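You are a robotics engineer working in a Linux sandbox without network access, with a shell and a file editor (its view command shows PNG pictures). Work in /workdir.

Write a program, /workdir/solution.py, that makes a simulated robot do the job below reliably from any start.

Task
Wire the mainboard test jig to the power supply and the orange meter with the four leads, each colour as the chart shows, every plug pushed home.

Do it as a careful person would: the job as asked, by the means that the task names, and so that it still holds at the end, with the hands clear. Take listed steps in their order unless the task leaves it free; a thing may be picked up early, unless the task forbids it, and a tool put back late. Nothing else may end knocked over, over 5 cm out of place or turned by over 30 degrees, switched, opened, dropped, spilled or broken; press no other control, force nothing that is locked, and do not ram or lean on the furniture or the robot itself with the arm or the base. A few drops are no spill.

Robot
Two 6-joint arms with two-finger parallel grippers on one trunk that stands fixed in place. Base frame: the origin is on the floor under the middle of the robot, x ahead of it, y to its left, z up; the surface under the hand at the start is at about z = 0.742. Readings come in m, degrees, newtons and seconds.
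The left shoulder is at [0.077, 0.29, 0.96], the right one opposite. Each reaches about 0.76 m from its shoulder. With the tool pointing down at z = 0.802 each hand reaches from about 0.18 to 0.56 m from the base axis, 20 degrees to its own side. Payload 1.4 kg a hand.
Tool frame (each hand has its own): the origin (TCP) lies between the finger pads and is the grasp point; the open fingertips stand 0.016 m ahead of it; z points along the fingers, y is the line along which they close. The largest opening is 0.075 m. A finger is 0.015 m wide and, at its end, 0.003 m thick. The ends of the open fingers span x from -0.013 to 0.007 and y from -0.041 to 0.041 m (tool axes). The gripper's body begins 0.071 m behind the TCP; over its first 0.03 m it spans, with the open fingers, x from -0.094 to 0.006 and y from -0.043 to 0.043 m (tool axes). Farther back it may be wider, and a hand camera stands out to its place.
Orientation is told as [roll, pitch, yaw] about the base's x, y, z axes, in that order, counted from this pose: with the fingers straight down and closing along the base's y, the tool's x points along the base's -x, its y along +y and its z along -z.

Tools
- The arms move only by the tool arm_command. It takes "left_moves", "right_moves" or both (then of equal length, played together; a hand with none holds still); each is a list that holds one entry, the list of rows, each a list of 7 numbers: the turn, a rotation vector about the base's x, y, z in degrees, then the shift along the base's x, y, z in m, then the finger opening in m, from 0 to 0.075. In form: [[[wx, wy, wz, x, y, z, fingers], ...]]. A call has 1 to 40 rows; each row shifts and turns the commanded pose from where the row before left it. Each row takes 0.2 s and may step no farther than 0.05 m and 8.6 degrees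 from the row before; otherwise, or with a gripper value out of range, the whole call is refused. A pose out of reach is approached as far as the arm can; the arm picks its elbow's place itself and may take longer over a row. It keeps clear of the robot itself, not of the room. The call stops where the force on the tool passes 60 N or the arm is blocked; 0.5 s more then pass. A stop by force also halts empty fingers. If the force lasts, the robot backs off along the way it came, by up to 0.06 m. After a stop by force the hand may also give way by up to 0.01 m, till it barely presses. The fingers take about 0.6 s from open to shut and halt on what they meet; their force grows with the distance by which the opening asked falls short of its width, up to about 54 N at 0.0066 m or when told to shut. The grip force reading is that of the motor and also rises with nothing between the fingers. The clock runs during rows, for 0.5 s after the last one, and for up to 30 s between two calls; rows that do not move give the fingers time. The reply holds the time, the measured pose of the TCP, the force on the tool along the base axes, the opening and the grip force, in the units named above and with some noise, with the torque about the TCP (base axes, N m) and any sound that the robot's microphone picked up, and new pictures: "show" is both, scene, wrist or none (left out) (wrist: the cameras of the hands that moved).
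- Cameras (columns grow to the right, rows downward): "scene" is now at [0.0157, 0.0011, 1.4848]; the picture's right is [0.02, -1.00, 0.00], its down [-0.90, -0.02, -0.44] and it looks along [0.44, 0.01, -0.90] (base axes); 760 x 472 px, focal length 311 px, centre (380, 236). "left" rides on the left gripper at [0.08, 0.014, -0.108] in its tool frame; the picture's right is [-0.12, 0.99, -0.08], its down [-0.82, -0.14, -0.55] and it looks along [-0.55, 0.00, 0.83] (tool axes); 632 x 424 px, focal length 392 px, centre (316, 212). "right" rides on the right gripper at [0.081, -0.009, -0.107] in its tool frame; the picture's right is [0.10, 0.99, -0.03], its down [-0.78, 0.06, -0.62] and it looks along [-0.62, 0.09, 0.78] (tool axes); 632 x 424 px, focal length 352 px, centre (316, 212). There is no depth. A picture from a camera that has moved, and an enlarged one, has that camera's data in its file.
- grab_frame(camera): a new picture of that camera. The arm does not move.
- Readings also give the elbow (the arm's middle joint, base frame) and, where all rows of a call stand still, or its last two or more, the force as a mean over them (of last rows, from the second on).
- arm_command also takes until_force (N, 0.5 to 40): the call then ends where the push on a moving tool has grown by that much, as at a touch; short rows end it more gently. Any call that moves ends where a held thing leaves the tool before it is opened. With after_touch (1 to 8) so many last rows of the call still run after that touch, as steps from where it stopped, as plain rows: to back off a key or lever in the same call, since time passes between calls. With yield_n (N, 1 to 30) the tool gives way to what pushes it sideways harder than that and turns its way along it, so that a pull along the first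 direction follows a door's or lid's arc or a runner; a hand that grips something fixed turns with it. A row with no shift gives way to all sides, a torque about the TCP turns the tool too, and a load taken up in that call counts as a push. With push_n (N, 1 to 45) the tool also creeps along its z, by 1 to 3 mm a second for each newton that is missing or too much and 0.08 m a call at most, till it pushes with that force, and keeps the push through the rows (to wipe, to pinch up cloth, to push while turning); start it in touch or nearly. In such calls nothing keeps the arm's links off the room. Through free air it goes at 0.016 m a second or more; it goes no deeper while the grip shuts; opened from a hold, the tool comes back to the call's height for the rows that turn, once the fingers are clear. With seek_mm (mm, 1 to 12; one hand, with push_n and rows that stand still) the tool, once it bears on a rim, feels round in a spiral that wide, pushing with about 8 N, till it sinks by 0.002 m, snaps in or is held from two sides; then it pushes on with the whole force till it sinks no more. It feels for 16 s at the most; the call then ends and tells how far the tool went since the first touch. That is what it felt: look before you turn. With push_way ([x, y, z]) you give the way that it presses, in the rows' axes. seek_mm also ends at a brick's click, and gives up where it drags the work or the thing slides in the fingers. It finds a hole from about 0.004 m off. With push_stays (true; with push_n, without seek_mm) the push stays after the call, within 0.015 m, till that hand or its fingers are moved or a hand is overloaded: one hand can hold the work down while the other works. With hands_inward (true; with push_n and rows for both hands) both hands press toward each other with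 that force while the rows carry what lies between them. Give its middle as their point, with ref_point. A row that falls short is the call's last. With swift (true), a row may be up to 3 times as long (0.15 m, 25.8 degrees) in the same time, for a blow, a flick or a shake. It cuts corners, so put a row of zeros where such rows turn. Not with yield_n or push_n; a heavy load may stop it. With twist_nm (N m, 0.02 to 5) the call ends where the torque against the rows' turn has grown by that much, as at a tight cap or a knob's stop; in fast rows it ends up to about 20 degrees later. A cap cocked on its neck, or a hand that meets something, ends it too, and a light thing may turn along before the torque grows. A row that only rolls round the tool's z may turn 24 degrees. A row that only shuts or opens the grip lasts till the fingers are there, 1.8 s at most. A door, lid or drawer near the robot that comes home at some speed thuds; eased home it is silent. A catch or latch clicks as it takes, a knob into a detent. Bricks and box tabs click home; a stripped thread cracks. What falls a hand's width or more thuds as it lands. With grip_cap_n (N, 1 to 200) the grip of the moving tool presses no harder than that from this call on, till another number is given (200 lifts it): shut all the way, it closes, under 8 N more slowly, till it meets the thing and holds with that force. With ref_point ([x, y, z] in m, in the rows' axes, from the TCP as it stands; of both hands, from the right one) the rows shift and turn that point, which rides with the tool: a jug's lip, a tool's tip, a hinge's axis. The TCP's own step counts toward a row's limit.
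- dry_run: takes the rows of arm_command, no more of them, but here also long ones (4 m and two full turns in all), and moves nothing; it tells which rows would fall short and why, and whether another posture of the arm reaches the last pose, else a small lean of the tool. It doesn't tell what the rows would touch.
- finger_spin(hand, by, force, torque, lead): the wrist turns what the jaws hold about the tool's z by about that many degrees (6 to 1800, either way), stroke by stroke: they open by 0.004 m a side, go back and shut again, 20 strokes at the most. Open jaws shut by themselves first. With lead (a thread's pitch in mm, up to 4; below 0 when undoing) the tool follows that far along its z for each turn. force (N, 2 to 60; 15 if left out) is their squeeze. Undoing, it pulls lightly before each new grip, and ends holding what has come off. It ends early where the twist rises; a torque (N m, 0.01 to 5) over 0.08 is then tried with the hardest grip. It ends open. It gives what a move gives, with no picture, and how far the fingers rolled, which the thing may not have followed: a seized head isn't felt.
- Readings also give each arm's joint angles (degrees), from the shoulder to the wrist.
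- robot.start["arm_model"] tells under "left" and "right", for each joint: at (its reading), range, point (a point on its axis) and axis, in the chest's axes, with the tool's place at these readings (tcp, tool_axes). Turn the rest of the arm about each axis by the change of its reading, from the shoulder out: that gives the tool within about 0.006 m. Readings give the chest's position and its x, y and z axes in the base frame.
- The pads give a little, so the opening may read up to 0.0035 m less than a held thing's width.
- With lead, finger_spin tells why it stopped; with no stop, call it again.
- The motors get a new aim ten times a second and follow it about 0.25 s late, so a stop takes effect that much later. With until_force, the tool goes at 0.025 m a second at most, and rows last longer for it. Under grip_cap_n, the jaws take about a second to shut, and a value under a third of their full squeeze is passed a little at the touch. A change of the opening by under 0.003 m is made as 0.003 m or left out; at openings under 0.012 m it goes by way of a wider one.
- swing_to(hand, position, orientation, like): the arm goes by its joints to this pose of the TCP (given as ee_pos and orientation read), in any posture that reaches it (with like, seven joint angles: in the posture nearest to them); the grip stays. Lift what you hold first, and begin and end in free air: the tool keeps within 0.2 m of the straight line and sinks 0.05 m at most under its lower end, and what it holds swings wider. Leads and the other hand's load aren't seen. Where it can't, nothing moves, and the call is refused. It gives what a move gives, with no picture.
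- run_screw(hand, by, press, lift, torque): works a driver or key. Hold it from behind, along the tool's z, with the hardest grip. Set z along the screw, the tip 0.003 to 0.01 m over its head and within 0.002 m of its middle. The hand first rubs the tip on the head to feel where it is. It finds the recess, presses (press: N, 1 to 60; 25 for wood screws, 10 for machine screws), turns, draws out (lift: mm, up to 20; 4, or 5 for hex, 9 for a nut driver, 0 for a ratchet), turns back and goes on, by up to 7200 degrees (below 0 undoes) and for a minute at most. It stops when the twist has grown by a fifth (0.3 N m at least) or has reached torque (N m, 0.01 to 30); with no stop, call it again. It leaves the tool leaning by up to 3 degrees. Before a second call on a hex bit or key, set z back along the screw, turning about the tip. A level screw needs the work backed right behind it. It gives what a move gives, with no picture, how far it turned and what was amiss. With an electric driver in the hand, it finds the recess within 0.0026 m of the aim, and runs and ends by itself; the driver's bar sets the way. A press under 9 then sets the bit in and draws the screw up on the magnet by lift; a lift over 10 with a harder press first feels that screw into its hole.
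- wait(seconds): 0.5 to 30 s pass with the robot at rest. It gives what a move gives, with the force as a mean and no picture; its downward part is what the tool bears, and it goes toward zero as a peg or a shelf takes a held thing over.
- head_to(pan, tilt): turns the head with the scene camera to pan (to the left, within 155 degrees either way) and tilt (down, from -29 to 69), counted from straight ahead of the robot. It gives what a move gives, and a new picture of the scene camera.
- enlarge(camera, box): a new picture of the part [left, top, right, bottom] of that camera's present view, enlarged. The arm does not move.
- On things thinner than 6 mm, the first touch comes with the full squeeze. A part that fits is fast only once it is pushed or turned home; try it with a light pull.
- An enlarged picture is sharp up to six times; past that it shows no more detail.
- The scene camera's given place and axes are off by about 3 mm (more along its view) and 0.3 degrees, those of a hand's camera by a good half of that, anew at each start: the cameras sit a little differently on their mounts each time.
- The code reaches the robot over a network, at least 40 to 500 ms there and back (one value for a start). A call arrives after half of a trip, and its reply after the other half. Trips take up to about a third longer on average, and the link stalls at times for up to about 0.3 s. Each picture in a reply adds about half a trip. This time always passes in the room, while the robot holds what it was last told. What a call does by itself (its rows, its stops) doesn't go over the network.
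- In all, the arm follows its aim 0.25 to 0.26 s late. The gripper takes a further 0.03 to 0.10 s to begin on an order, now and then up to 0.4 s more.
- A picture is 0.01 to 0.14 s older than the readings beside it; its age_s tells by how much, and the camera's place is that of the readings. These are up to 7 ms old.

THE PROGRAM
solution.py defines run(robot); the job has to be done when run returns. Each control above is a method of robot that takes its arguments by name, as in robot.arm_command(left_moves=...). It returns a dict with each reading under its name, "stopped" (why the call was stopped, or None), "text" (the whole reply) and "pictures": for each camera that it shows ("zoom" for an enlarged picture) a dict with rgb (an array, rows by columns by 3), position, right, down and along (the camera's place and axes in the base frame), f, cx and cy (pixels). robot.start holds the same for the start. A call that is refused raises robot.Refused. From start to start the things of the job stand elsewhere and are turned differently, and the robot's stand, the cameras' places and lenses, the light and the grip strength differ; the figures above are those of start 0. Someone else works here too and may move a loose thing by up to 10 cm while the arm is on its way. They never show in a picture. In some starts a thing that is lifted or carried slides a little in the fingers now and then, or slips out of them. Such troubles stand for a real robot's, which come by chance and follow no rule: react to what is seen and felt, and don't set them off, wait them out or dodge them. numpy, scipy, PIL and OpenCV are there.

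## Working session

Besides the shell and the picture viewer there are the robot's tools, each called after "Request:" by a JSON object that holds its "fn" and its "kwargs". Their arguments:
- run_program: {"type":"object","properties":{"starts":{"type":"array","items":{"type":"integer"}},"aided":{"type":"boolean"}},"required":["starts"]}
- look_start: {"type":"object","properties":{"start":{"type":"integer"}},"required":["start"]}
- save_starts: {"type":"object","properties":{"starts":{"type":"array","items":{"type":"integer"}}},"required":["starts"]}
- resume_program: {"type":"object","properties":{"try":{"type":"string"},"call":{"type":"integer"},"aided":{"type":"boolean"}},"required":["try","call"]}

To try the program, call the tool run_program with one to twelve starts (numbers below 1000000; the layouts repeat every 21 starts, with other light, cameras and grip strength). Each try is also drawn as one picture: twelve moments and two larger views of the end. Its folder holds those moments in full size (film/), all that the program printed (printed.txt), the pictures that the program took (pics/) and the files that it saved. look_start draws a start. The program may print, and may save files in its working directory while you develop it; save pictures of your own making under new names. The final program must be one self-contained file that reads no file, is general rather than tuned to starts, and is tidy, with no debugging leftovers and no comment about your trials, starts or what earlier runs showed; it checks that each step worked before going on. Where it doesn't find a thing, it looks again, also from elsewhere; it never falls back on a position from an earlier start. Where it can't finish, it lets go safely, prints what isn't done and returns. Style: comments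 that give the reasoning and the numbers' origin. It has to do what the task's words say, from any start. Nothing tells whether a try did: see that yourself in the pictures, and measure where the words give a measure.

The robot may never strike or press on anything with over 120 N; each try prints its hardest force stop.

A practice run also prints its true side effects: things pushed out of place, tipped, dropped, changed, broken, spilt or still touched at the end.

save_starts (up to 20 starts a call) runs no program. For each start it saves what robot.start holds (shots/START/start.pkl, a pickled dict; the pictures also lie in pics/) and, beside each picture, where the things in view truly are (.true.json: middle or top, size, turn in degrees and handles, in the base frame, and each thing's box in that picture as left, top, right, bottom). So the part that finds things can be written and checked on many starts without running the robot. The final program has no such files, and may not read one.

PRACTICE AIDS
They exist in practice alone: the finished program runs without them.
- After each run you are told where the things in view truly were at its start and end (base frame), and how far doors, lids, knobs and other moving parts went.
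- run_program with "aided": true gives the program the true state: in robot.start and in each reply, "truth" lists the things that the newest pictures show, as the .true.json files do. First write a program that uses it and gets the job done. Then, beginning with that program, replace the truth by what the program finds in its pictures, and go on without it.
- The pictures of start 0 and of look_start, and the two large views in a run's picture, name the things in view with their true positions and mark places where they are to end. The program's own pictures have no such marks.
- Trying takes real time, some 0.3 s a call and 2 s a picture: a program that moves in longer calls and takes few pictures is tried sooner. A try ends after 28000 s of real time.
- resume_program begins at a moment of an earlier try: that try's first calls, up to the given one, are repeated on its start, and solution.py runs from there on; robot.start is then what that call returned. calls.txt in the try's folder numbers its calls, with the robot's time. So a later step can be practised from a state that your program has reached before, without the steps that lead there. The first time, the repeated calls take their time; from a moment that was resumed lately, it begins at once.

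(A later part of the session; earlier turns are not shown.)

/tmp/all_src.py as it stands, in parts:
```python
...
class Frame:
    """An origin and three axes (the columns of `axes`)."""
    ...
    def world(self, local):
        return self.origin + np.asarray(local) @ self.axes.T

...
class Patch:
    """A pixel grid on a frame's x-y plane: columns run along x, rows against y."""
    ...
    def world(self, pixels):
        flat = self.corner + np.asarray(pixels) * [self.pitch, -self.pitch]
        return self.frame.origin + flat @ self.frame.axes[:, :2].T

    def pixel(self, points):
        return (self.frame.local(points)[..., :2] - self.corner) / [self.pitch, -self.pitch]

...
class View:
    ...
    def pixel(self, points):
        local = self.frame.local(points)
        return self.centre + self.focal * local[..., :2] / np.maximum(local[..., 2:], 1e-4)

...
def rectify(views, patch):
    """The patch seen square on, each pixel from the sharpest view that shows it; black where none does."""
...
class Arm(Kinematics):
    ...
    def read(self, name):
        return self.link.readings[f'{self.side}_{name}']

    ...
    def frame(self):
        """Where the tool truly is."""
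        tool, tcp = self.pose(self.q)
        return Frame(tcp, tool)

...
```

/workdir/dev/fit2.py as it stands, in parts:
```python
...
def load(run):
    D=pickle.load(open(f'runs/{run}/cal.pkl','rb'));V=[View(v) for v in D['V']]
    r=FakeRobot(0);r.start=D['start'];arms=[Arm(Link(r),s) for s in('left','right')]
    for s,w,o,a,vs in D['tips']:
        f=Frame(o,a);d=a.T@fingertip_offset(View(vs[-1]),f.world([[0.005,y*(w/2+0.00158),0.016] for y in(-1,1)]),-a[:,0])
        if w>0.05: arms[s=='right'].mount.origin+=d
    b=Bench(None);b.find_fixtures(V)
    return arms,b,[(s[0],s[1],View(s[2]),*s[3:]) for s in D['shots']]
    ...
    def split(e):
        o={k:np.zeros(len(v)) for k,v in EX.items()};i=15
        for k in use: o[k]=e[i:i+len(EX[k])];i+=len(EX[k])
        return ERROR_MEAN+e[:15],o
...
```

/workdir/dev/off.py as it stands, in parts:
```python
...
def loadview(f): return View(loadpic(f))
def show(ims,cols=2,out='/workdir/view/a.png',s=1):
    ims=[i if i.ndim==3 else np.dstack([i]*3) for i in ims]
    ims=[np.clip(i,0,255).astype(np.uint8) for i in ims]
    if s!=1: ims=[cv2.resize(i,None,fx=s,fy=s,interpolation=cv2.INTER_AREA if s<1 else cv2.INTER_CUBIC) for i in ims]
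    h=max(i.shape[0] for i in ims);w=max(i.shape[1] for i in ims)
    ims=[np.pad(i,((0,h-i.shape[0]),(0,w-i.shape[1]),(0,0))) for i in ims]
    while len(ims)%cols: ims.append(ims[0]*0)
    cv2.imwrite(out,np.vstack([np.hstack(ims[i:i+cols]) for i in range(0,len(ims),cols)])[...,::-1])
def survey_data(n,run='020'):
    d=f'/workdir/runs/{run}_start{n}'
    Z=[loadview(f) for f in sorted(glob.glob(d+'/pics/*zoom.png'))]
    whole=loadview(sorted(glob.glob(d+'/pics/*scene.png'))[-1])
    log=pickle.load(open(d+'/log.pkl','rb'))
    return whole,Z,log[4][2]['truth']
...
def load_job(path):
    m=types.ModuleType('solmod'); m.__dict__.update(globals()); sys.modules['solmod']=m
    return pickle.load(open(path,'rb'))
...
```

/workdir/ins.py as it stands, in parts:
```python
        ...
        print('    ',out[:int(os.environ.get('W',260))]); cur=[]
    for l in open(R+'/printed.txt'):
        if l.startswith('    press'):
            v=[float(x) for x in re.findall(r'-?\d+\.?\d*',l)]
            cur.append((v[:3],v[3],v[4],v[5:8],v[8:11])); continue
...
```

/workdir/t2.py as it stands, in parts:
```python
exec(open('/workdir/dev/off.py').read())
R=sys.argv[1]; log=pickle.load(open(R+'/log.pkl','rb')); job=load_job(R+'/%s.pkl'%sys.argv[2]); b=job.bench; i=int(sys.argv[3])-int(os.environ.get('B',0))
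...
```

View /workdir/view/b.png

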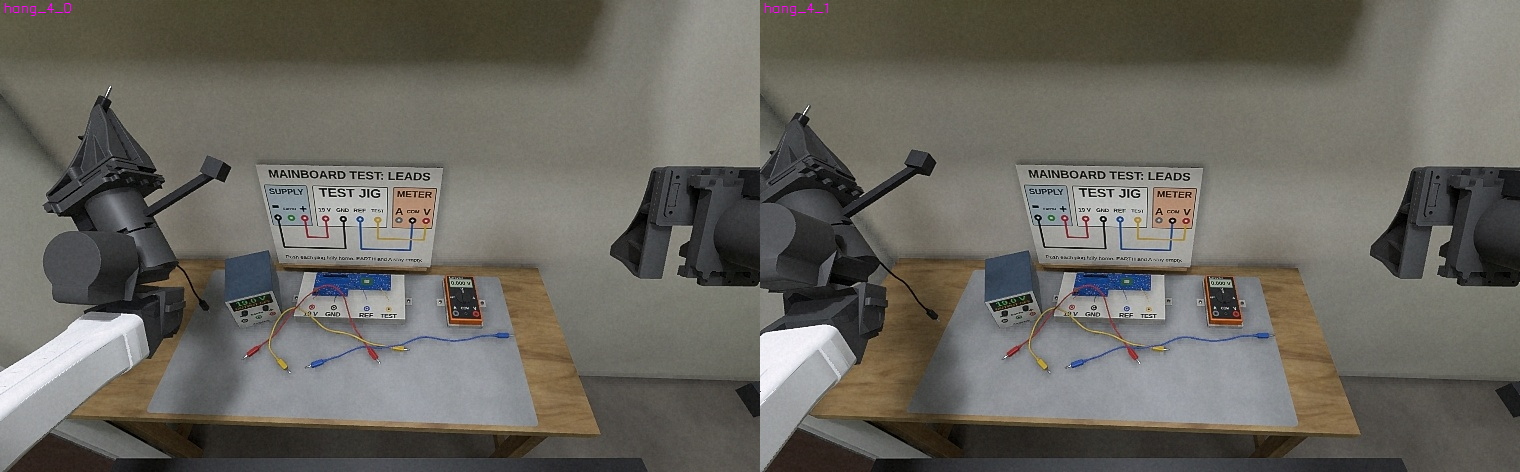

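View /workdir/view/a.png

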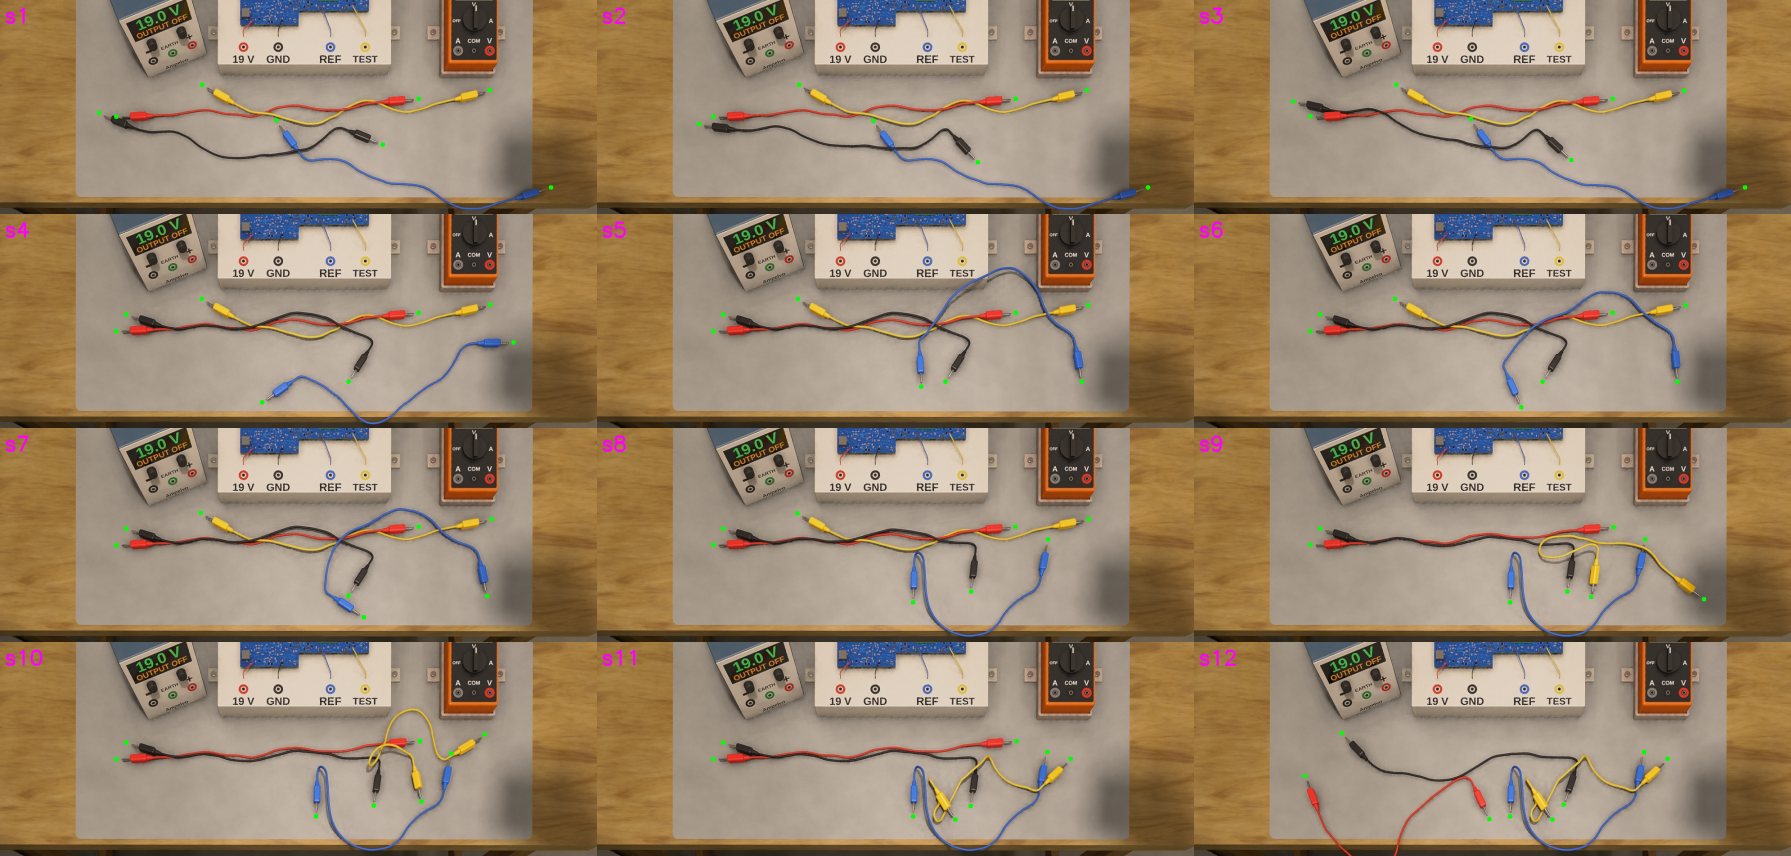

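```bash
cd /workdir && cat > hang.py <<'E'
exec(open('/workdir/dev/off.py').read())
import re
ims=[]
for R in sys.argv[1:]:
    log=pickle.load(open(R+'/log.pkl','rb')); job=load_job(sorted(glob.glob(R+'/s*.pkl'))[0]); b=job.bench
    D=[[float(x) for x in re.findall(r'-?\d+\.?\d*',l)] for l in open(R+'/printed.txt') if l.startswith('  dangle')]
    H=[i for i,l in enumerate(log) if l[0]=='head_to']
    fs=sorted(glob.glob(R+'/pics/*scene.png'),key=lambda f:int(os.path.basename(f).split('_')[0]))[-len(H):]
    sel=[(i,f) for i,f in zip(H,fs) if log[i][1]['tilt']==45]
    for k,((i,f),d) in enumerate(zip(sel,D)):
        if k%2==0: continue
        s=list(log[i-1][1])[0][:-6]; a=job.pilots[s=='right'].arm; a.link.readings=log[i-1][2]
        spot=b.frame.world([d[0],d[1],0.035])+d[2:5]
        P=Patch(Frame(spot,b.frame.axes),(-0.13,0.13),(-0.13,0.13),0.0012); im=rectify([loadview(f)],P)
        cv2.circle(im,(108,108),42,(0,255,0),1); cv2.circle(im,tuple(P.pixel(a.frame().origin).astype(int)),3,(255,0,255),-1)
        cv2.putText(im,'%s up%.0f bz%.0f'%(s[0],np.degrees(np.arcsin(a.frame().axes[2,2])),d[7]*100),(2,14),0,0.55,(255,255,255),2); ims.append(im)
show(ims[:40],8)
E
python3 hang.py runs/032_start5 runs/032_start7 runs/032_start0
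```

```text
(no output)
```

View /workdir/view/a.png

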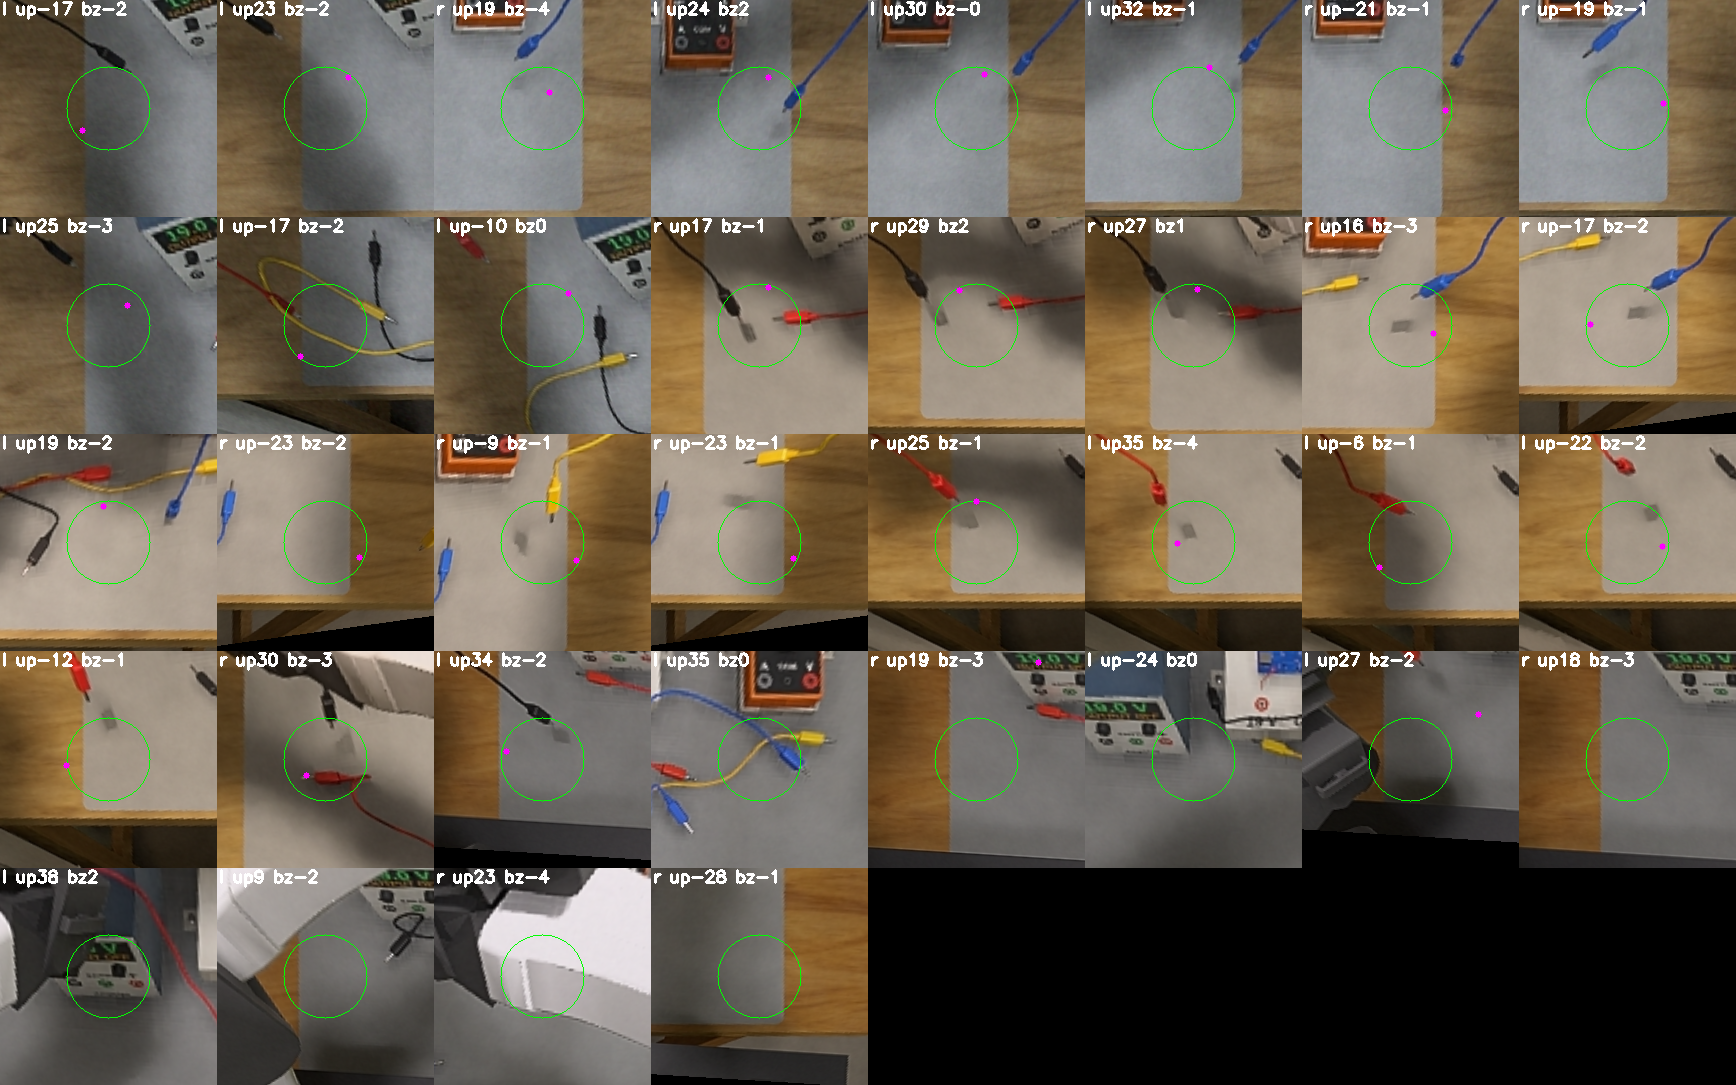

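```bash
cd /workdir && wc -l src/*.py dev/*.py && cat src/a_geom.py src/b_kin.py src/c_arm.py
```

```text
   170 src/a_geom.py
   100 src/b_kin.py
   132 src/c_arm.py
   163 src/d_see.py
   258 src/e_bench.py
   112 src/f_plan.py
   122 src/g_calib.py
    55 src/h_hold.py
   200 src/i_skill.py
   213 src/j_job.py
     1 dev/am.py
    45 dev/arm2.py
    75 dev/ba.py
     1 dev/cal0.py
     9 dev/d1.py
    23 dev/d2.py
     4 dev/d3.py
    18 dev/d4.py
    33 dev/d5.py
    20 dev/d6.py
    10 dev/d7.py
    32 dev/devlib.py
    29 dev/e1.py
    25 dev/e10.py
    24 dev/e11.py
    26 dev/e12.py
    23 dev/e13.py
    61 dev/e2.py
    28 dev/e3.py
    24 dev/e4.py
    26 dev/e5.py
    34 dev/e6.py
    19 dev/e7.py
    23 dev/e8.py
    12 dev/e9.py
    46 dev/fit2.py
    38 dev/fit3.py
    16 dev/fitc.py
    25 dev/fitm.py
    66 dev/kin.py
    78 dev/off.py
    13 dev/t1.py
     7 dev/t2.py
    20 dev/t3.py
    30 dev/t4.py
    26 dev/t5.py
     7 dev/t6.py
    11 dev/t7.py
    26 dev/util.py
  2559 total
"""Wire the test jig to the power supply and the meter with four banana leads.

Lengths are in metres, forces in newtons and angles in radians unless a name says otherwise.
"""
import itertools
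from collections import namedtuple

import cv2
import numpy as np
from scipy import ndimage, sparse
from scipy.optimize import least_squares, minimize
from scipy.sparse.csgraph import dijkstra
from scipy.spatial.transform import Rotation

DEG = np.pi / 180
MM = 0.001
UP = np.array([0.0, 0.0, 1.0])


class Failed(Exception):
    """A step did not work; the message says which."""


# ---------------------------------------------------------------- geometry

def norm(v):
    return np.linalg.norm(v, axis=-1)


def unit(v):
    return np.asarray(v, float) / norm(v)[..., None]


def heading(azimuth):
    return np.stack([np.cos(azimuth), np.sin(azimuth), 0 * azimuth], -1)


def azimuth_of(v):
    return np.arctan2(v[..., 1], v[..., 0])


def wrapped(angle):
    return (angle + np.pi) % (2 * np.pi) - np.pi


def turn(axis, angle=1.0):
    """Rotation matrices about one axis; `angle` may be an array."""
    vectors = np.multiply.outer(angle, np.asarray(axis, float))
    return Rotation.from_rotvec(vectors.reshape(-1, 3)).as_matrix().reshape(vectors.shape + (3,))


def rotation_vector(matrix):
    return Rotation.from_matrix(matrix).as_rotvec()


def apply(matrix, v):
    return np.einsum('...ij,...j->...i', matrix, v)


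def grid(*ranges):
    """Every combination of the given values, as one flat array for each range."""
    return [values.ravel() for values in np.meshgrid(*ranges, indexing='ij')]


class Frame:
    """An origin and three axes (the columns of `axes`)."""

    def __init__(self, origin, axes):
        self.origin, self.axes = np.asarray(origin, float), np.asarray(axes, float)

    @classmethod
    def level(cls, origin, azimuth):
        return cls(origin, turn(UP, azimuth))

    def world(self, local):
        return self.origin + np.asarray(local) @ self.axes.T

    def local(self, world):
        return (np.asarray(world) - self.origin) @ self.axes

    def moved(self, shift):
        return Frame(self.origin + shift, self.axes)

    def inverse(self):
        return Frame(self.local(np.zeros(3)), self.axes.T)

    def __matmul__(self, inner):
        return Frame(self.world(inner.origin), self.axes @ inner.axes)


class Box:
    """The space between two corners in a frame."""

    def __init__(self, frame, low, high):
        self.frame, self.low, self.high = frame, np.asarray(low, float), np.asarray(high, float)

    def distance(self, points):
        beyond = np.abs(self.frame.local(points) - (self.low + self.high) / 2) - (self.high - self.low) / 2
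        return norm(np.maximum(beyond, 0)) + np.minimum(beyond.max(-1), 0)

    def corners(self):
        return self.frame.world(list(itertools.product(*zip(self.low, self.high))))


class Patch:
    """A pixel grid on a frame's x-y plane: columns run along x, rows against y."""

    def __init__(self, frame, x_range, y_range, pitch):
        self.frame, self.pitch = frame, pitch
        self.corner = np.array([x_range[0], y_range[1]])
        self.shape = (int(np.ptp(y_range) / pitch) + 1, int(np.ptp(x_range) / pitch) + 1)

    def world(self, pixels):
        flat = self.corner + np.asarray(pixels) * [self.pitch, -self.pitch]
        return self.frame.origin + flat @ self.frame.axes[:, :2].T

    def pixel(self, points):
        return (self.frame.local(points)[..., :2] - self.corner) / [self.pitch, -self.pitch]

    def points(self):
        return self.world(np.stack(np.meshgrid(np.arange(self.shape[1]), np.arange(self.shape[0])), -1))


def sample(image, pixels, outside=0.0):
    """Values of a one-channel image at (column, row) places."""
    return ndimage.map_coordinates(image, [pixels[..., 1], pixels[..., 0]], order=1, cval=outside)


class View:
    """A picture and the pinhole camera that took it."""

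    def __init__(self, picture):
        self.rgb, self.focal = np.asarray(picture['rgb'], np.uint8), picture['f']
        # The camera data count from a pixel's corner, arrays from its middle.
        self.centre = np.array([picture['cx'], picture['cy']]) - 0.5
        self.frame = Frame(picture['position'], np.transpose([picture[k] for k in ('right', 'down', 'along')]))

    def pixel(self, points):
        local = self.frame.local(points)
        return self.centre + self.focal * local[..., :2] / np.maximum(local[..., 2:], 1e-4)

    def ray(self, pixels):
        flat = (np.asarray(pixels) - self.centre) / self.focal
        return unit(flat @ self.frame.axes[:, :2].T + self.frame.axes[:, 2])

    def inset(self, pixels):
        """How far the pixels lie inside the picture's border."""
        return np.minimum(pixels, np.array(self.rgb.shape[1::-1]) - 1 - pixels).min(-1)


def pierce(origin, rays, plane):
    """Where rays from `origin` meet the x-y plane of the frame `plane`."""
    normal = plane.axes[:, 2]
    return origin + rays * (((plane.origin - origin) @ normal) / (rays @ normal))[..., None]


def rectify(views, patch):
    """The patch seen square on, each pixel from the sharpest view that shows it; black where none does."""
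    points = patch.points()
    image, best = np.zeros(patch.shape + (3,), np.uint8), np.zeros(patch.shape)
    for view in views:
        pixels = view.pixel(points).astype(np.float32)
        inset = view.inset(pixels)
        rank = np.where(inset > 2, view.focal + inset, 0)
        better = rank > best
        image[better] = cv2.remap(view.rgb, pixels, None, cv2.INTER_LINEAR)[better]
        best = np.maximum(best, rank)
    return image


# ---------------------------------------------------------------- the arm's kinematics

# What separates the true arm from its readings, and how large each part may be expected to be:
# zero errors of the six joints (the wrist's are the "2 to 6 degrees" of the robot's data), shift
# and tilt of the arm's foot, give of joints 2 to 5 under gravity (rad per N m), and shift of the hand.
ERROR_MEAN = np.r_[np.zeros(11), 0.001, 0.0005, 0.007, 0.014, np.zeros(3)]
ERROR_SPREAD = np.r_[[0.01] * 3, [0.05] * 3, [0.012] * 5, 0.0005, 0.001, 0.003, 0.005, [0.002] * 3]

Chain = namedtuple('Chain', 'joints axes tool tcp')


class Kinematics:
    """A yaw joint, three pitch joints, a wrist yaw and a roll; all angles are 0 with the arm straight up.

    The sizes and limits are taken from the robot's arm model. Every method takes stacks of poses."""

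    def __init__(self, start, side):
        model = start['arm_model'][side]
        used = [0, 1, 3, 4, 5, 6]                   # the model's third joint is a rigid placeholder
        chest = Frame(start['chest position'], np.transpose(start['chest axes']))
        points = chest.world(model['point'])[used]
        tool = Frame(chest.world(model['tcp']), chest.axes @ np.transpose(model['tool_axes']))
        self.hand = -np.array([tool.local(points[5])[0], 0, tool.local(points[4])[2]])
        self.foot = np.r_[points[0, :2], points[1, 2]]
        self.shoulder = norm(points[1] - self.foot)
        links = np.diff([*points[1:4], tool.world(-self.hand)], axis=0)
        self.lengths = norm(links)
        pitches = np.arctan2(links @ unit(points[1] - self.foot), links[:, 2])
        offsets = np.diff(pitches, prepend=0) - np.radians(model['at'])[used][1:4]
        self.limits = np.radians(model['range'])[used]
        self.limits[1:4] += wrapped(offsets)[:, None]
        self.limits[4] -= 90 * DEG                  # the wrist yaw reads 90 degrees when straight
        self.limits[0] = [-100 * DEG, 100 * DEG]    # the work lies in front of the robot
        self.limits[2, 0] = 12 * DEG                # keep off the singular, fully stretched elbow
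        self.error = ERROR_MEAN.copy()

    def chain(self, q):
        """The arm as the motors read it."""
        q = np.asarray(q, float)
        out = heading(q[..., 0])
        across = np.cross(UP, out)
        pitches = np.cumsum(q[..., 1:4], -1)
        joints = [self.foot + 0 * out, self.foot + self.shoulder * out]
        for i, length in enumerate(self.lengths):
            pitch = pitches[..., i, None]
            joints.append(joints[-1] + length * (np.sin(pitch) * out + np.cos(pitch) * UP))
        wrist = turn(UP, q[..., 0]) @ turn([0, 1, 0], pitches[..., 2])
        tool = wrist @ turn([1, 0, 0], q[..., 4]) @ turn(UP, q[..., 5])
        axes = [UP + 0 * out, across, across, across, wrist[..., 0], tool[..., 2]]
        return Chain(np.stack(joints + joints[-1:], -2), np.stack(axes, -2), tool, joints[-1] + tool @ self.hand)

    def angles(self, tool, tcp):
        """Inverse of `chain`. A pose out of reach gives a straight elbow, which is beyond its limit."""
        wrist = tcp - tool @ self.hand - self.foot
        yaw = azimuth_of(wrist)
        out = heading(yaw)
        pitch = np.arctan2((tool[..., 2] * out).sum(-1), tool[..., 2, 2])
        r = (wrist * out).sum(-1) - self.shoulder - self.lengths[2] * np.sin(pitch)
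        h = wrist[..., 2] - self.lengths[2] * np.cos(pitch)
        upper, fore = self.lengths[:2]
        elbow = np.arccos(np.clip((r * r + h * h - upper ** 2 - fore ** 2) / (2 * upper * fore), -1, 1))
        lift = np.arctan2(r, h) - np.arctan2(fore * np.sin(elbow), upper + fore * np.cos(elbow))
        rest = np.swapaxes(turn(UP, yaw) @ turn([0, 1, 0], pitch), -1, -2) @ tool
        return np.stack([yaw, lift, elbow, wrapped(pitch - lift - elbow),
                         np.arctan2(-rest[..., 1, 2], rest[..., 2, 2]),
                         np.arctan2(-rest[..., 0, 1], rest[..., 0, 0])], -1)

    def deviation(self, q, error):
        """True joint angles less the read ones. The masses are rough: the fitted give absorbs their scale."""
        joints, axes, tool, tcp = self.chain(q)
        masses = [(1.2, joints[..., 1:3, :].mean(-2)), (1.0, joints[..., 2:4, :].mean(-2)),
                  (0.45, joints[..., 3:5, :].mean(-2)), (1.1, tcp + tool @ [-0.035, 0, -0.105])]
        deviation = error[:6] + np.zeros(np.shape(q))
        for j in range(1, 5):
            moment = sum(9.8 * mass * np.cross(UP, centre - joints[..., j, :]) for mass, centre in masses[j - 1:])
            deviation[..., j] += error[10 + j] * (moment * axes[..., j, :]).sum(-1)
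        return deviation

    def pose(self, q, error=None):
        """The true tool axes and TCP at the read angles q."""
        error = self.error if error is None else error
        _, _, tool, tcp = self.chain(q + self.deviation(q, error))
        tilt = turn([error[9], error[10], 0])
        return tilt @ tool, self.foot + error[6:9] + (tcp + tool @ error[15:] - self.foot) @ tilt.T

    def solve(self, tool, tcp):
        """Inverse of `pose`."""
        tilt = turn([self.error[9], self.error[10], 0])
        shape = np.broadcast_shapes(np.shape(tool)[:-2], np.shape(tcp)[:-1])
        q = true = self.angles(np.broadcast_to(tilt.T @ tool, shape + (3, 3)),
                               self.foot + (tcp - tool @ self.error[15:] - self.foot - self.error[6:9]) @ tilt)
        for _ in range(3):
            q = true - self.deviation(q, self.error)
        return q

    def slack(self, q, spare=0):
        """How far the nearest joint is from its limit, beyond what it should have to spare."""
        return (np.minimum(q - self.limits[:, 0], self.limits[:, 1] - q) - spare).min(-1)


# ---------------------------------------------------------------- moving an arm

class Link:
    """The robot, with its latest readings kept and the snaps that it has heard counted."""

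    def __init__(self, robot):
        self.robot, self.readings, self.snaps = robot, robot.start, 0

    def call(self, control, **arguments):
        try:
            reply = getattr(self.robot, control)(**arguments)
        except self.robot.Refused as refusal:
            raise Failed(f'{control} was refused: {refusal}') from refusal
        if 'left_ee_pos' in reply:
            self.readings = reply
        self.snaps += 'snap' in str(reply.get('heard'))
        return reply

    def enlarge(self, camera, whole, points, focal):
        """The camera's view `whole`, and as many enlarged views of that focal length as it takes to show the points."""
        size = np.array(whole.rgb.shape[1::-1])
        span = np.round(size / np.clip(focal / whole.focal, 1, 6))
        pixels = np.clip(whole.pixel(points).reshape(-1, 2), 0, size)
        counts = np.ceil(np.ptp(pixels, axis=0) / (0.95 * span) + 1e-6)
        views = [whole]
        for index in itertools.product(*map(np.arange, counts)):
            middle = (pixels.min(0) + pixels.max(0)) / 2 + (index - (counts - 1) / 2) * 0.95 * span
            if np.any(np.all(np.abs(pixels - middle) < span / 2, axis=1)):
                corner = np.clip(np.round(middle - span / 2), 0, size - span)
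                reply = self.call('enlarge', camera=camera, box=[int(v) for v in np.r_[corner, corner + span]])
                views.append(View(reply['pictures']['zoom']))
        return views


class Arm(Kinematics):
    """One arm with its gripper and camera."""

    # Folded up above its own shoulder, where it neither hides the bench nor meets a wall.
    PARK = np.array([0, -28, 60, 88, 0, 0]) * DEG
    WIDEST = 0.075
    # N m per rad by which a joint is held back from its aim, from the force readings under a push.
    STIFFNESS = np.array([230, 230, 230, 14, 14, 11])

    def __init__(self, link, side):
        super().__init__(link.robot.start, side)
        self.link, self.side = link, side
        self.aim, self.bias, self.opening = self.q, np.zeros(6), self.WIDEST
        self.mount = self.read_frame().inverse() @ View(link.robot.start['pictures'][side]).frame

    def read(self, name):
        return self.link.readings[f'{self.side}_{name}']

    def read_frame(self):
        axes = Rotation.from_euler('xyz', self.read('orientation'), degrees=True).as_matrix()
        return Frame(self.read('ee_pos'), axes @ np.diag([-1.0, 1.0, -1.0]))

    @property
    def q(self):
        """The joint angles, worked out from the pose reading, which is finer than their own."""
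        frame = self.read_frame()
        return self.angles(frame.axes, frame.origin)

    def frame(self):
        """Where the tool truly is."""
        tool, tcp = self.pose(self.q)
        return Frame(tcp, tool)

    def look(self, points=None, focal=0):
        """The hand camera's view, and enlarged ones of any given points, each with the camera's true place."""
        views = [View(self.link.call('grab_frame', camera=self.side)['pictures'][self.side])]
        camera = views[0].frame = self.frame() @ self.mount
        if points is not None:
            views = self.link.enlarge(self.side, views[0], points, focal)
        for view in views:
            view.frame = camera
        return views

    def rows(self, path):
        """Rows that lead through the joint angles in `path`, kept under the 0.05 m and 8.6 degrees a row may take."""
        rows = []
        for a, b in zip(path[:-1], path[1:]):
            for count in itertools.count(1):
                _, _, tool, tcp = self.chain(np.linspace(a, b, count + 1))
                turns = np.degrees(rotation_vector(tool[1:] @ np.swapaxes(tool[:-1], 1, 2)))
                shifts = np.diff(tcp, axis=0)
                if norm(turns).max() < 7 and norm(shifts).max() < 0.04:
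                    break
            rows += np.c_[turns, shifts, np.full(count, self.opening)].tolist()
        return rows

    def play(self, path):
        """Lead the motors' aim through `path`, and let it stand there for a row."""
        rows = self.rows([self.aim, *path, path[-1]])
        self.aim = path[-1]
        for first in range(0, len(rows), 40):
            reply = self.link.call('arm_command', **{self.side + '_moves': [rows[first:first + 40]]})
            if reply['stopped'] or 'out of reach' in reply['text']:
                self.aim = self.q
                raise Failed(f"the {self.side} arm was stopped: {reply['stopped'] or 'out of reach'}")

    def move(self, path):
        """A move through free air. It counts from where the arm is, so that no error builds up in the aim."""
        self.aim = self.q
        self.play(path)

    def reach(self, frame):
        return self.solve(frame.axes, frame.origin)

    def approach(self, frames):
        """Step through poses on a line and learn the bias of the aim that makes up for sag and friction on it."""
        self.bias = self.aim - self.q
        for frame in frames:
            self.press([frame])
            if norm(self.read('wrist_force')) > 30:     # twice what friction makes of the reading
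                raise Failed(f'the {self.side} hand met something')
            self.bias = self.bias + 0.7 * (self.reach(frame) - self.q)      # not all of it: part of the miss is chance

    def press(self, frames, force=np.zeros(3), at=np.zeros(3)):
        """After `approach`, lead the tool through poses while it presses with `force` at the tool's point `at`.

        The joints are springs, so each is aimed beyond its pose by the torque needed over its stiffness."""
        q = np.array([self.reach(frame) for frame in frames])
        joints, axes, tool, tcp = self.chain(q)
        torques = np.cross(axes, (tcp + tool @ at)[:, None] - joints) @ force
        self.play(q + self.bias + torques / self.STIFFNESS)

    def grip(self, opening):
        self.opening = opening
        self.play([self.aim])
        return self.read('grip_width')
```

```bash
cd /workdir && cat src/j_job.py
```

```text
# ---------------------------------------------------------------- the job


# `lifts` are the places over which a loose lead is to be held up. `options` are the good ways into the socket, and
# `insertion` is the one to take, or None if the plug is first to be laid ready for them.
Task = namedtuple('Task', 'cost name plug lifts options insertion')


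class Job:
    def __init__(self, robot):
        self.link = Link(robot)
        self.bench = Bench(self.link)
        self.pilots = [Pilot(Arm(self.link, side), self.bench) for side in ('left', 'right')]
        self.random = np.random.default_rng(0)
        self.wiring, self.tries = {}, dict.fromkeys(SOCKET_NAMES, 0)
        self.short = []         # the sockets whose plugs are in, but not home

    def look(self, points, focal, understand):
        """Take pictures of the points until they are understood, with the head turned another way each time."""
        for pan in (0, 20, -20):
            try:
                return understand(self.bench.photograph(points, focal, pan))
            except Failed as trouble:
                print(f'Looking again: {trouble}.')
        raise Failed('the pictures could not be made sense of')

    def prepare(self):
        bench = self.bench
        for pilot in self.pilots:
            pilot.arm.move([Arm.PARK])
            calibrate_mount(pilot.arm)
        ahead = np.transpose(grid(np.arange(0.2, 0.76, 0.05), np.arange(-0.55, 0.56, 0.05), [bench.height]))
        self.look(ahead, 1150, bench.find_fixtures)
        self.wiring = self.look(bench.chart.points()[::50, ::50], 700, bench.read_chart)
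        self.survey()
        calibrate(self.pilots, bench)
        self.look([bench.sockets[name].panel.origin for name in SOCKET_NAMES[3:]], 1150, bench.find_fixtures)

    def survey(self):
        self.look(self.bench.ground().points()[::50, ::50], 1150, self.bench.survey)

    def partner(self, name):
        """The socket for the other end of the same lead."""
        return next(other for other in self.wiring if self.wiring[other] == self.wiring[name] and other != name)

    def side(self, name):
        """-1 for a socket whose lead goes to the supply on the left, 1 if it goes to the meter on the right."""
        return -1 if 'supply' in name + self.partner(name) else 1

    def open_sockets(self):
        """The sockets whose turn it is. The jig is screwed down and comes first; the light meter comes last,
        when little is left to do that could pull at it. A socket that keeps failing is put off."""
        def rank(name):
            return self.tries[name] // 6, ['jig', 'supply', 'meter'].index(name.split()[0])

        names = [name for name in self.wiring if name not in self.bench.wired]
        return [name for name in names if rank(name) == min(map(rank, names))]

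    def landing(self, name):
        """Where the loose plug of this socket's lead should lie: in the open on its own side, with the cable straight."""
        bench, colour = self.bench, self.wiring[name]
        places = self.random.uniform(MAT.low, MAT.high, (3000, 3)) * [1, 1, 0]
        spots = bench.frame.world(places[self.side(name) * places[:, 0] > 0.1])
        socket = pierce(bench.sockets[name].panel.origin, UP, bench.frame)
        free = bench.free_ground(colour, np.linspace(spots, (spots + socket) / 2, 10))
        cost = np.abs(norm(spots - socket) - 0.34) + 5 * np.maximum(0.05 - free[0], 0) + np.maximum(0.03 - free, 0).mean(0)
        return spots[np.argmin(cost - 0.3 * np.abs(bench.frame.local(spots)[:, 0]))]

    def resting_place(self, pilot, hold, plug, options=()):
        """A free pose near the plug's own in which this hold can lay it, and one of the insertions' take it again."""
        bench = self.bench
        places = self.random.uniform(MAT.low, MAT.high, (4000, 3))
        places[:, 2] = bench.frame.local(plug.middle)[2]
        middles, turns = bench.frame.world(places), self.random.normal(0, 0.9, len(places))
        azimuths, shifts = plug.azimuth + turns, middles - plug.middle
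        # A plug that is led pin first draws its cable straight behind it, and then stays as it is laid.
        cost = 6 * norm(shifts - 0.05 * heading(azimuths)) + 0.4 * np.abs(turns)
        cost += 60 * np.maximum(0.04 - bench.free_ground(plug.colour, middles), 0)
        cost += 100 * np.maximum(0.03 - bench.slack(plug.colour, middles), 0)
        for some in np.argsort(cost)[:1500].reshape(-1, 50):
            some = some[can_take(pilot, hold, middles[some], azimuths[some])]
            for spring in (0, -20 * DEG, 20 * DEG) if options else ():
                some = some[np.any([can_take(option.pilot, option.hold, middles[some], azimuths[some] + spring)
                                    for option in options], axis=0)]
            if len(some):
                return cost[some[0]], Frame.level(middles[some[0]], azimuths[some[0]])
        return np.inf, None

    def grips(self, plug):
        """Ways to take hold of a lead's end, as (cost, the plug as if its cable were straight, how far behind it)."""
        bench, course = self.bench, self.bench.course(plug)
        grips = [(bench.crowding(plug.colour, plug.middle, plug.azimuth, PLUG_WIDTH) / 30, plug, 0)] if plug.score else []
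        seen = sample(bench.maps[plug.colour], bench.ground().pixel(course))
        lengths = np.cumsum(norm(np.diff(course, axis=0)))
        for i in range(15, len(course) - 15, 8):
            back, azimuth = lengths[i], azimuth_of(course[i - 15] - course[i + 15])
            if 0.035 < back < 0.19 and seen[i - 15:i + 15].mean() > 0.8:
                grips.append((1 + 15 * back + bench.crowding(plug.colour, course[i], azimuth, 4 * MM) / 30,
                              plug._replace(middle=course[i] + back * heading(azimuth), azimuth=azimuth), back))
        return grips

    def lay_ready(self, plug, options):
        """Move a plug that cannot be taken for its socket as it lies, by its body or else by its cable."""
        ways = [(cost + 0.01 * lean + 0.3 * self.random.random(), pilot, end, back,
                 hold_at(sign * lean * DEG, camera_ahead, back, self.bench.scale * PLUG_WIDTH))
                for cost, end, back in self.grips(plug) for pilot in self.pilots for camera_ahead in (True, False)
                for sign, lean in ((1, 0), (1, 25), (-1, 25))]
        plans = []
        for cost, pilot, end, back, hold in sorted(ways, key=lambda way: way[0]):
            if len(plans) < 6 and can_take(pilot, hold, end.middle, [end.azimuth])[0]:
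                more, place = self.resting_place(pilot, hold, end, options)
                plans.append((cost + more, pilot, end, back, hold, place))
        cost, pilot, end, back, hold, place = min(plans, key=lambda plan: plan[0], default=[None] * 6)
        if not place:
            raise Failed(f'no way was found to lay the {plug.colour} plug ready')
        print('  stage', pilot.arm.side, round(cost, 2), back, self.bench.frame.local([end.middle, place.origin])[:, :2].ravel(), round(end.azimuth / DEG), round(azimuth_of(place.axes[:, 0]) / DEG))
        pick(pilot, end, hold, CABLE_READS if back else PLUG_READS)
        lay_down(pilot, place)

    def turn_to(self, colour):
        for pilot in self.pilots:
            pilot.colour = colour

    def tasks(self, name):
        """What could be done next for this socket, one task for each loose plug of its colour."""
        bench, colour = self.bench, self.wiring[name]
        self.turn_to(colour)
        toward = unit(bench.sockets[self.partner(name)].panel.origin - bench.sockets[name].panel.origin)
        options = sorted((option for pilot in self.pilots for option in insertions(pilot, name, toward)),
                         key=lambda option: option.cost)
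        options = [option for option in options if option.cost < options[0].cost + 1 + 0.3 * self.tries[name]]
        landing = None if bench.anchors(colour) else self.landing(name)
        for plug in bench.plugs:
            if plug.colour == colour and options:
                course, free = bench.course(plug), bench.uncovered(plug)
                covered = 1 - len(free) / len(course)
                # Cables that lie on this one ride up on its far plug by a hand's length before they drop.
                lifts = [] if landing is None else [free[-1] + 0.18 * (covered > 0) * UP, landing]
                crowding = bench.crowding(colour, plug.middle, plug.azimuth, PLUG_WIDTH)
                # The outer sockets of the jig go first, as the inner leads will arch past them.
                cost = (covered > 0) + 4 * covered + min(crowding / 30, 3) + 0.5 * self.tries[name]
                cost += name in ('jig GND', 'jig REF', 'meter V')
                print('   task', name, bench.frame.local(plug.middle)[:2].round(2), round(plug.azimuth / DEG), 'covered %.1f' % covered, 'crowd', crowding, round(cost, 1))
                yield Task(cost + 2, name, plug, lifts, options, None)
                for option in options:
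                    if (plug.score and crowding <= 20 + 10 * self.tries[name] and
                            can_take(option.pilot, option.hold, plug.middle, [plug.azimuth])[0]):
                        stretch = sum(max(norm((spot - option.pilot.arm.foot)[:2]) - 0.5, 0) for spot in lifts)
                        yield Task(cost + option.cost - options[0].cost + 10 * stretch, name, plug, lifts, options, option)

    def work_on(self, task):
        """Plug the task's socket, or else lay its plug ready for that."""
        bench, name, insertion = self.bench, task.name, task.insertion
        self.turn_to(task.plug.colour)
        print(name, task.plug.colour, bench.frame.local(task.plug.middle)[:2].round(2), insertion and (insertion.pilot.arm.side, round(insertion.cost, 1), insertion.hold.axes[0].round(2)))
        if not insertion:
            return self.lay_ready(task.plug, task.options)
        pilot = insertion.pilot
        pick(pilot, task.plug, insertion.hold, PLUG_READS)
        # The leads lie woven together, and would hook into each other once both their ends were in. So a loose
        # one is peeled up, lifted free, and trailed down again on its own side on the way to the socket.
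        for spot in task.lifts:
            dangle(pilot, spot)
        hole = sight_socket(insertion, name)
        if hole is None and 'supply' in name and self.tries[name] % 2:
            raise Failed('it was not seen where it had been')
        if pilot.arm.read('grip_width') < PLUG_READS[0]:
            raise Failed('the plug has slipped from the fingers')
        if not Pin(insertion, bench.sockets[name].panel.origin if hole is None else hole, 'supply' in name).insert():
            self.short.append(name)
        bench.wired[name] = task.plug.colour

    def put_down(self, pilot):
        """Lay what the hand holds on free ground nearby."""
        if pilot.arm.grip(0) < CABLE_READS[0]:
            pilot.hold = None
            return
        held = pilot.arm.frame() @ pilot.hold.inverse()
        below = pierce(held.origin, UP, self.bench.ground().frame)
        plug = Plug(pilot.colour, below, azimuth_of(held.axes[:, 1]) - 90 * DEG, 1)
        _, place = self.resting_place(pilot, pilot.hold, plug)
        if not place:
            raise Failed(f'no place was found for the {pilot.colour} lead')
        lay_down(pilot, place)

    def clear_away(self):
        """Lay down whatever is held, and park. A hand that cannot lay its lead down lets go where it is."""
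        for pilot, attempt in itertools.product(self.pilots, range(6)):
            try:
                if pilot.hold and attempt < 3:
                    self.put_down(pilot)
                if pilot.arm.opening == 0:
                    pilot.arm.grip(JAW_GAP)
                pilot.hold = None
                if np.abs(pilot.arm.q - Arm.PARK).max() > 10 * DEG:
                    pilot.hop(Arm.PARK)
            except Failed as trouble:
                print(f'Clearing away: {trouble}.')

    def step(self):
        tasks = [task for name in self.open_sockets() for task in self.tasks(name)]
        if not tasks:
            raise Failed('neither arm reaches ' + ' or '.join(self.open_sockets()))
        task = min(tasks, key=lambda task: task.cost)
        self.tries[task.name] += 1
        try:
            self.work_on(task)
        except Failed as trouble:
            print(f'{task.name}: {trouble}.')
        self.clear_away()
        self.survey()
```

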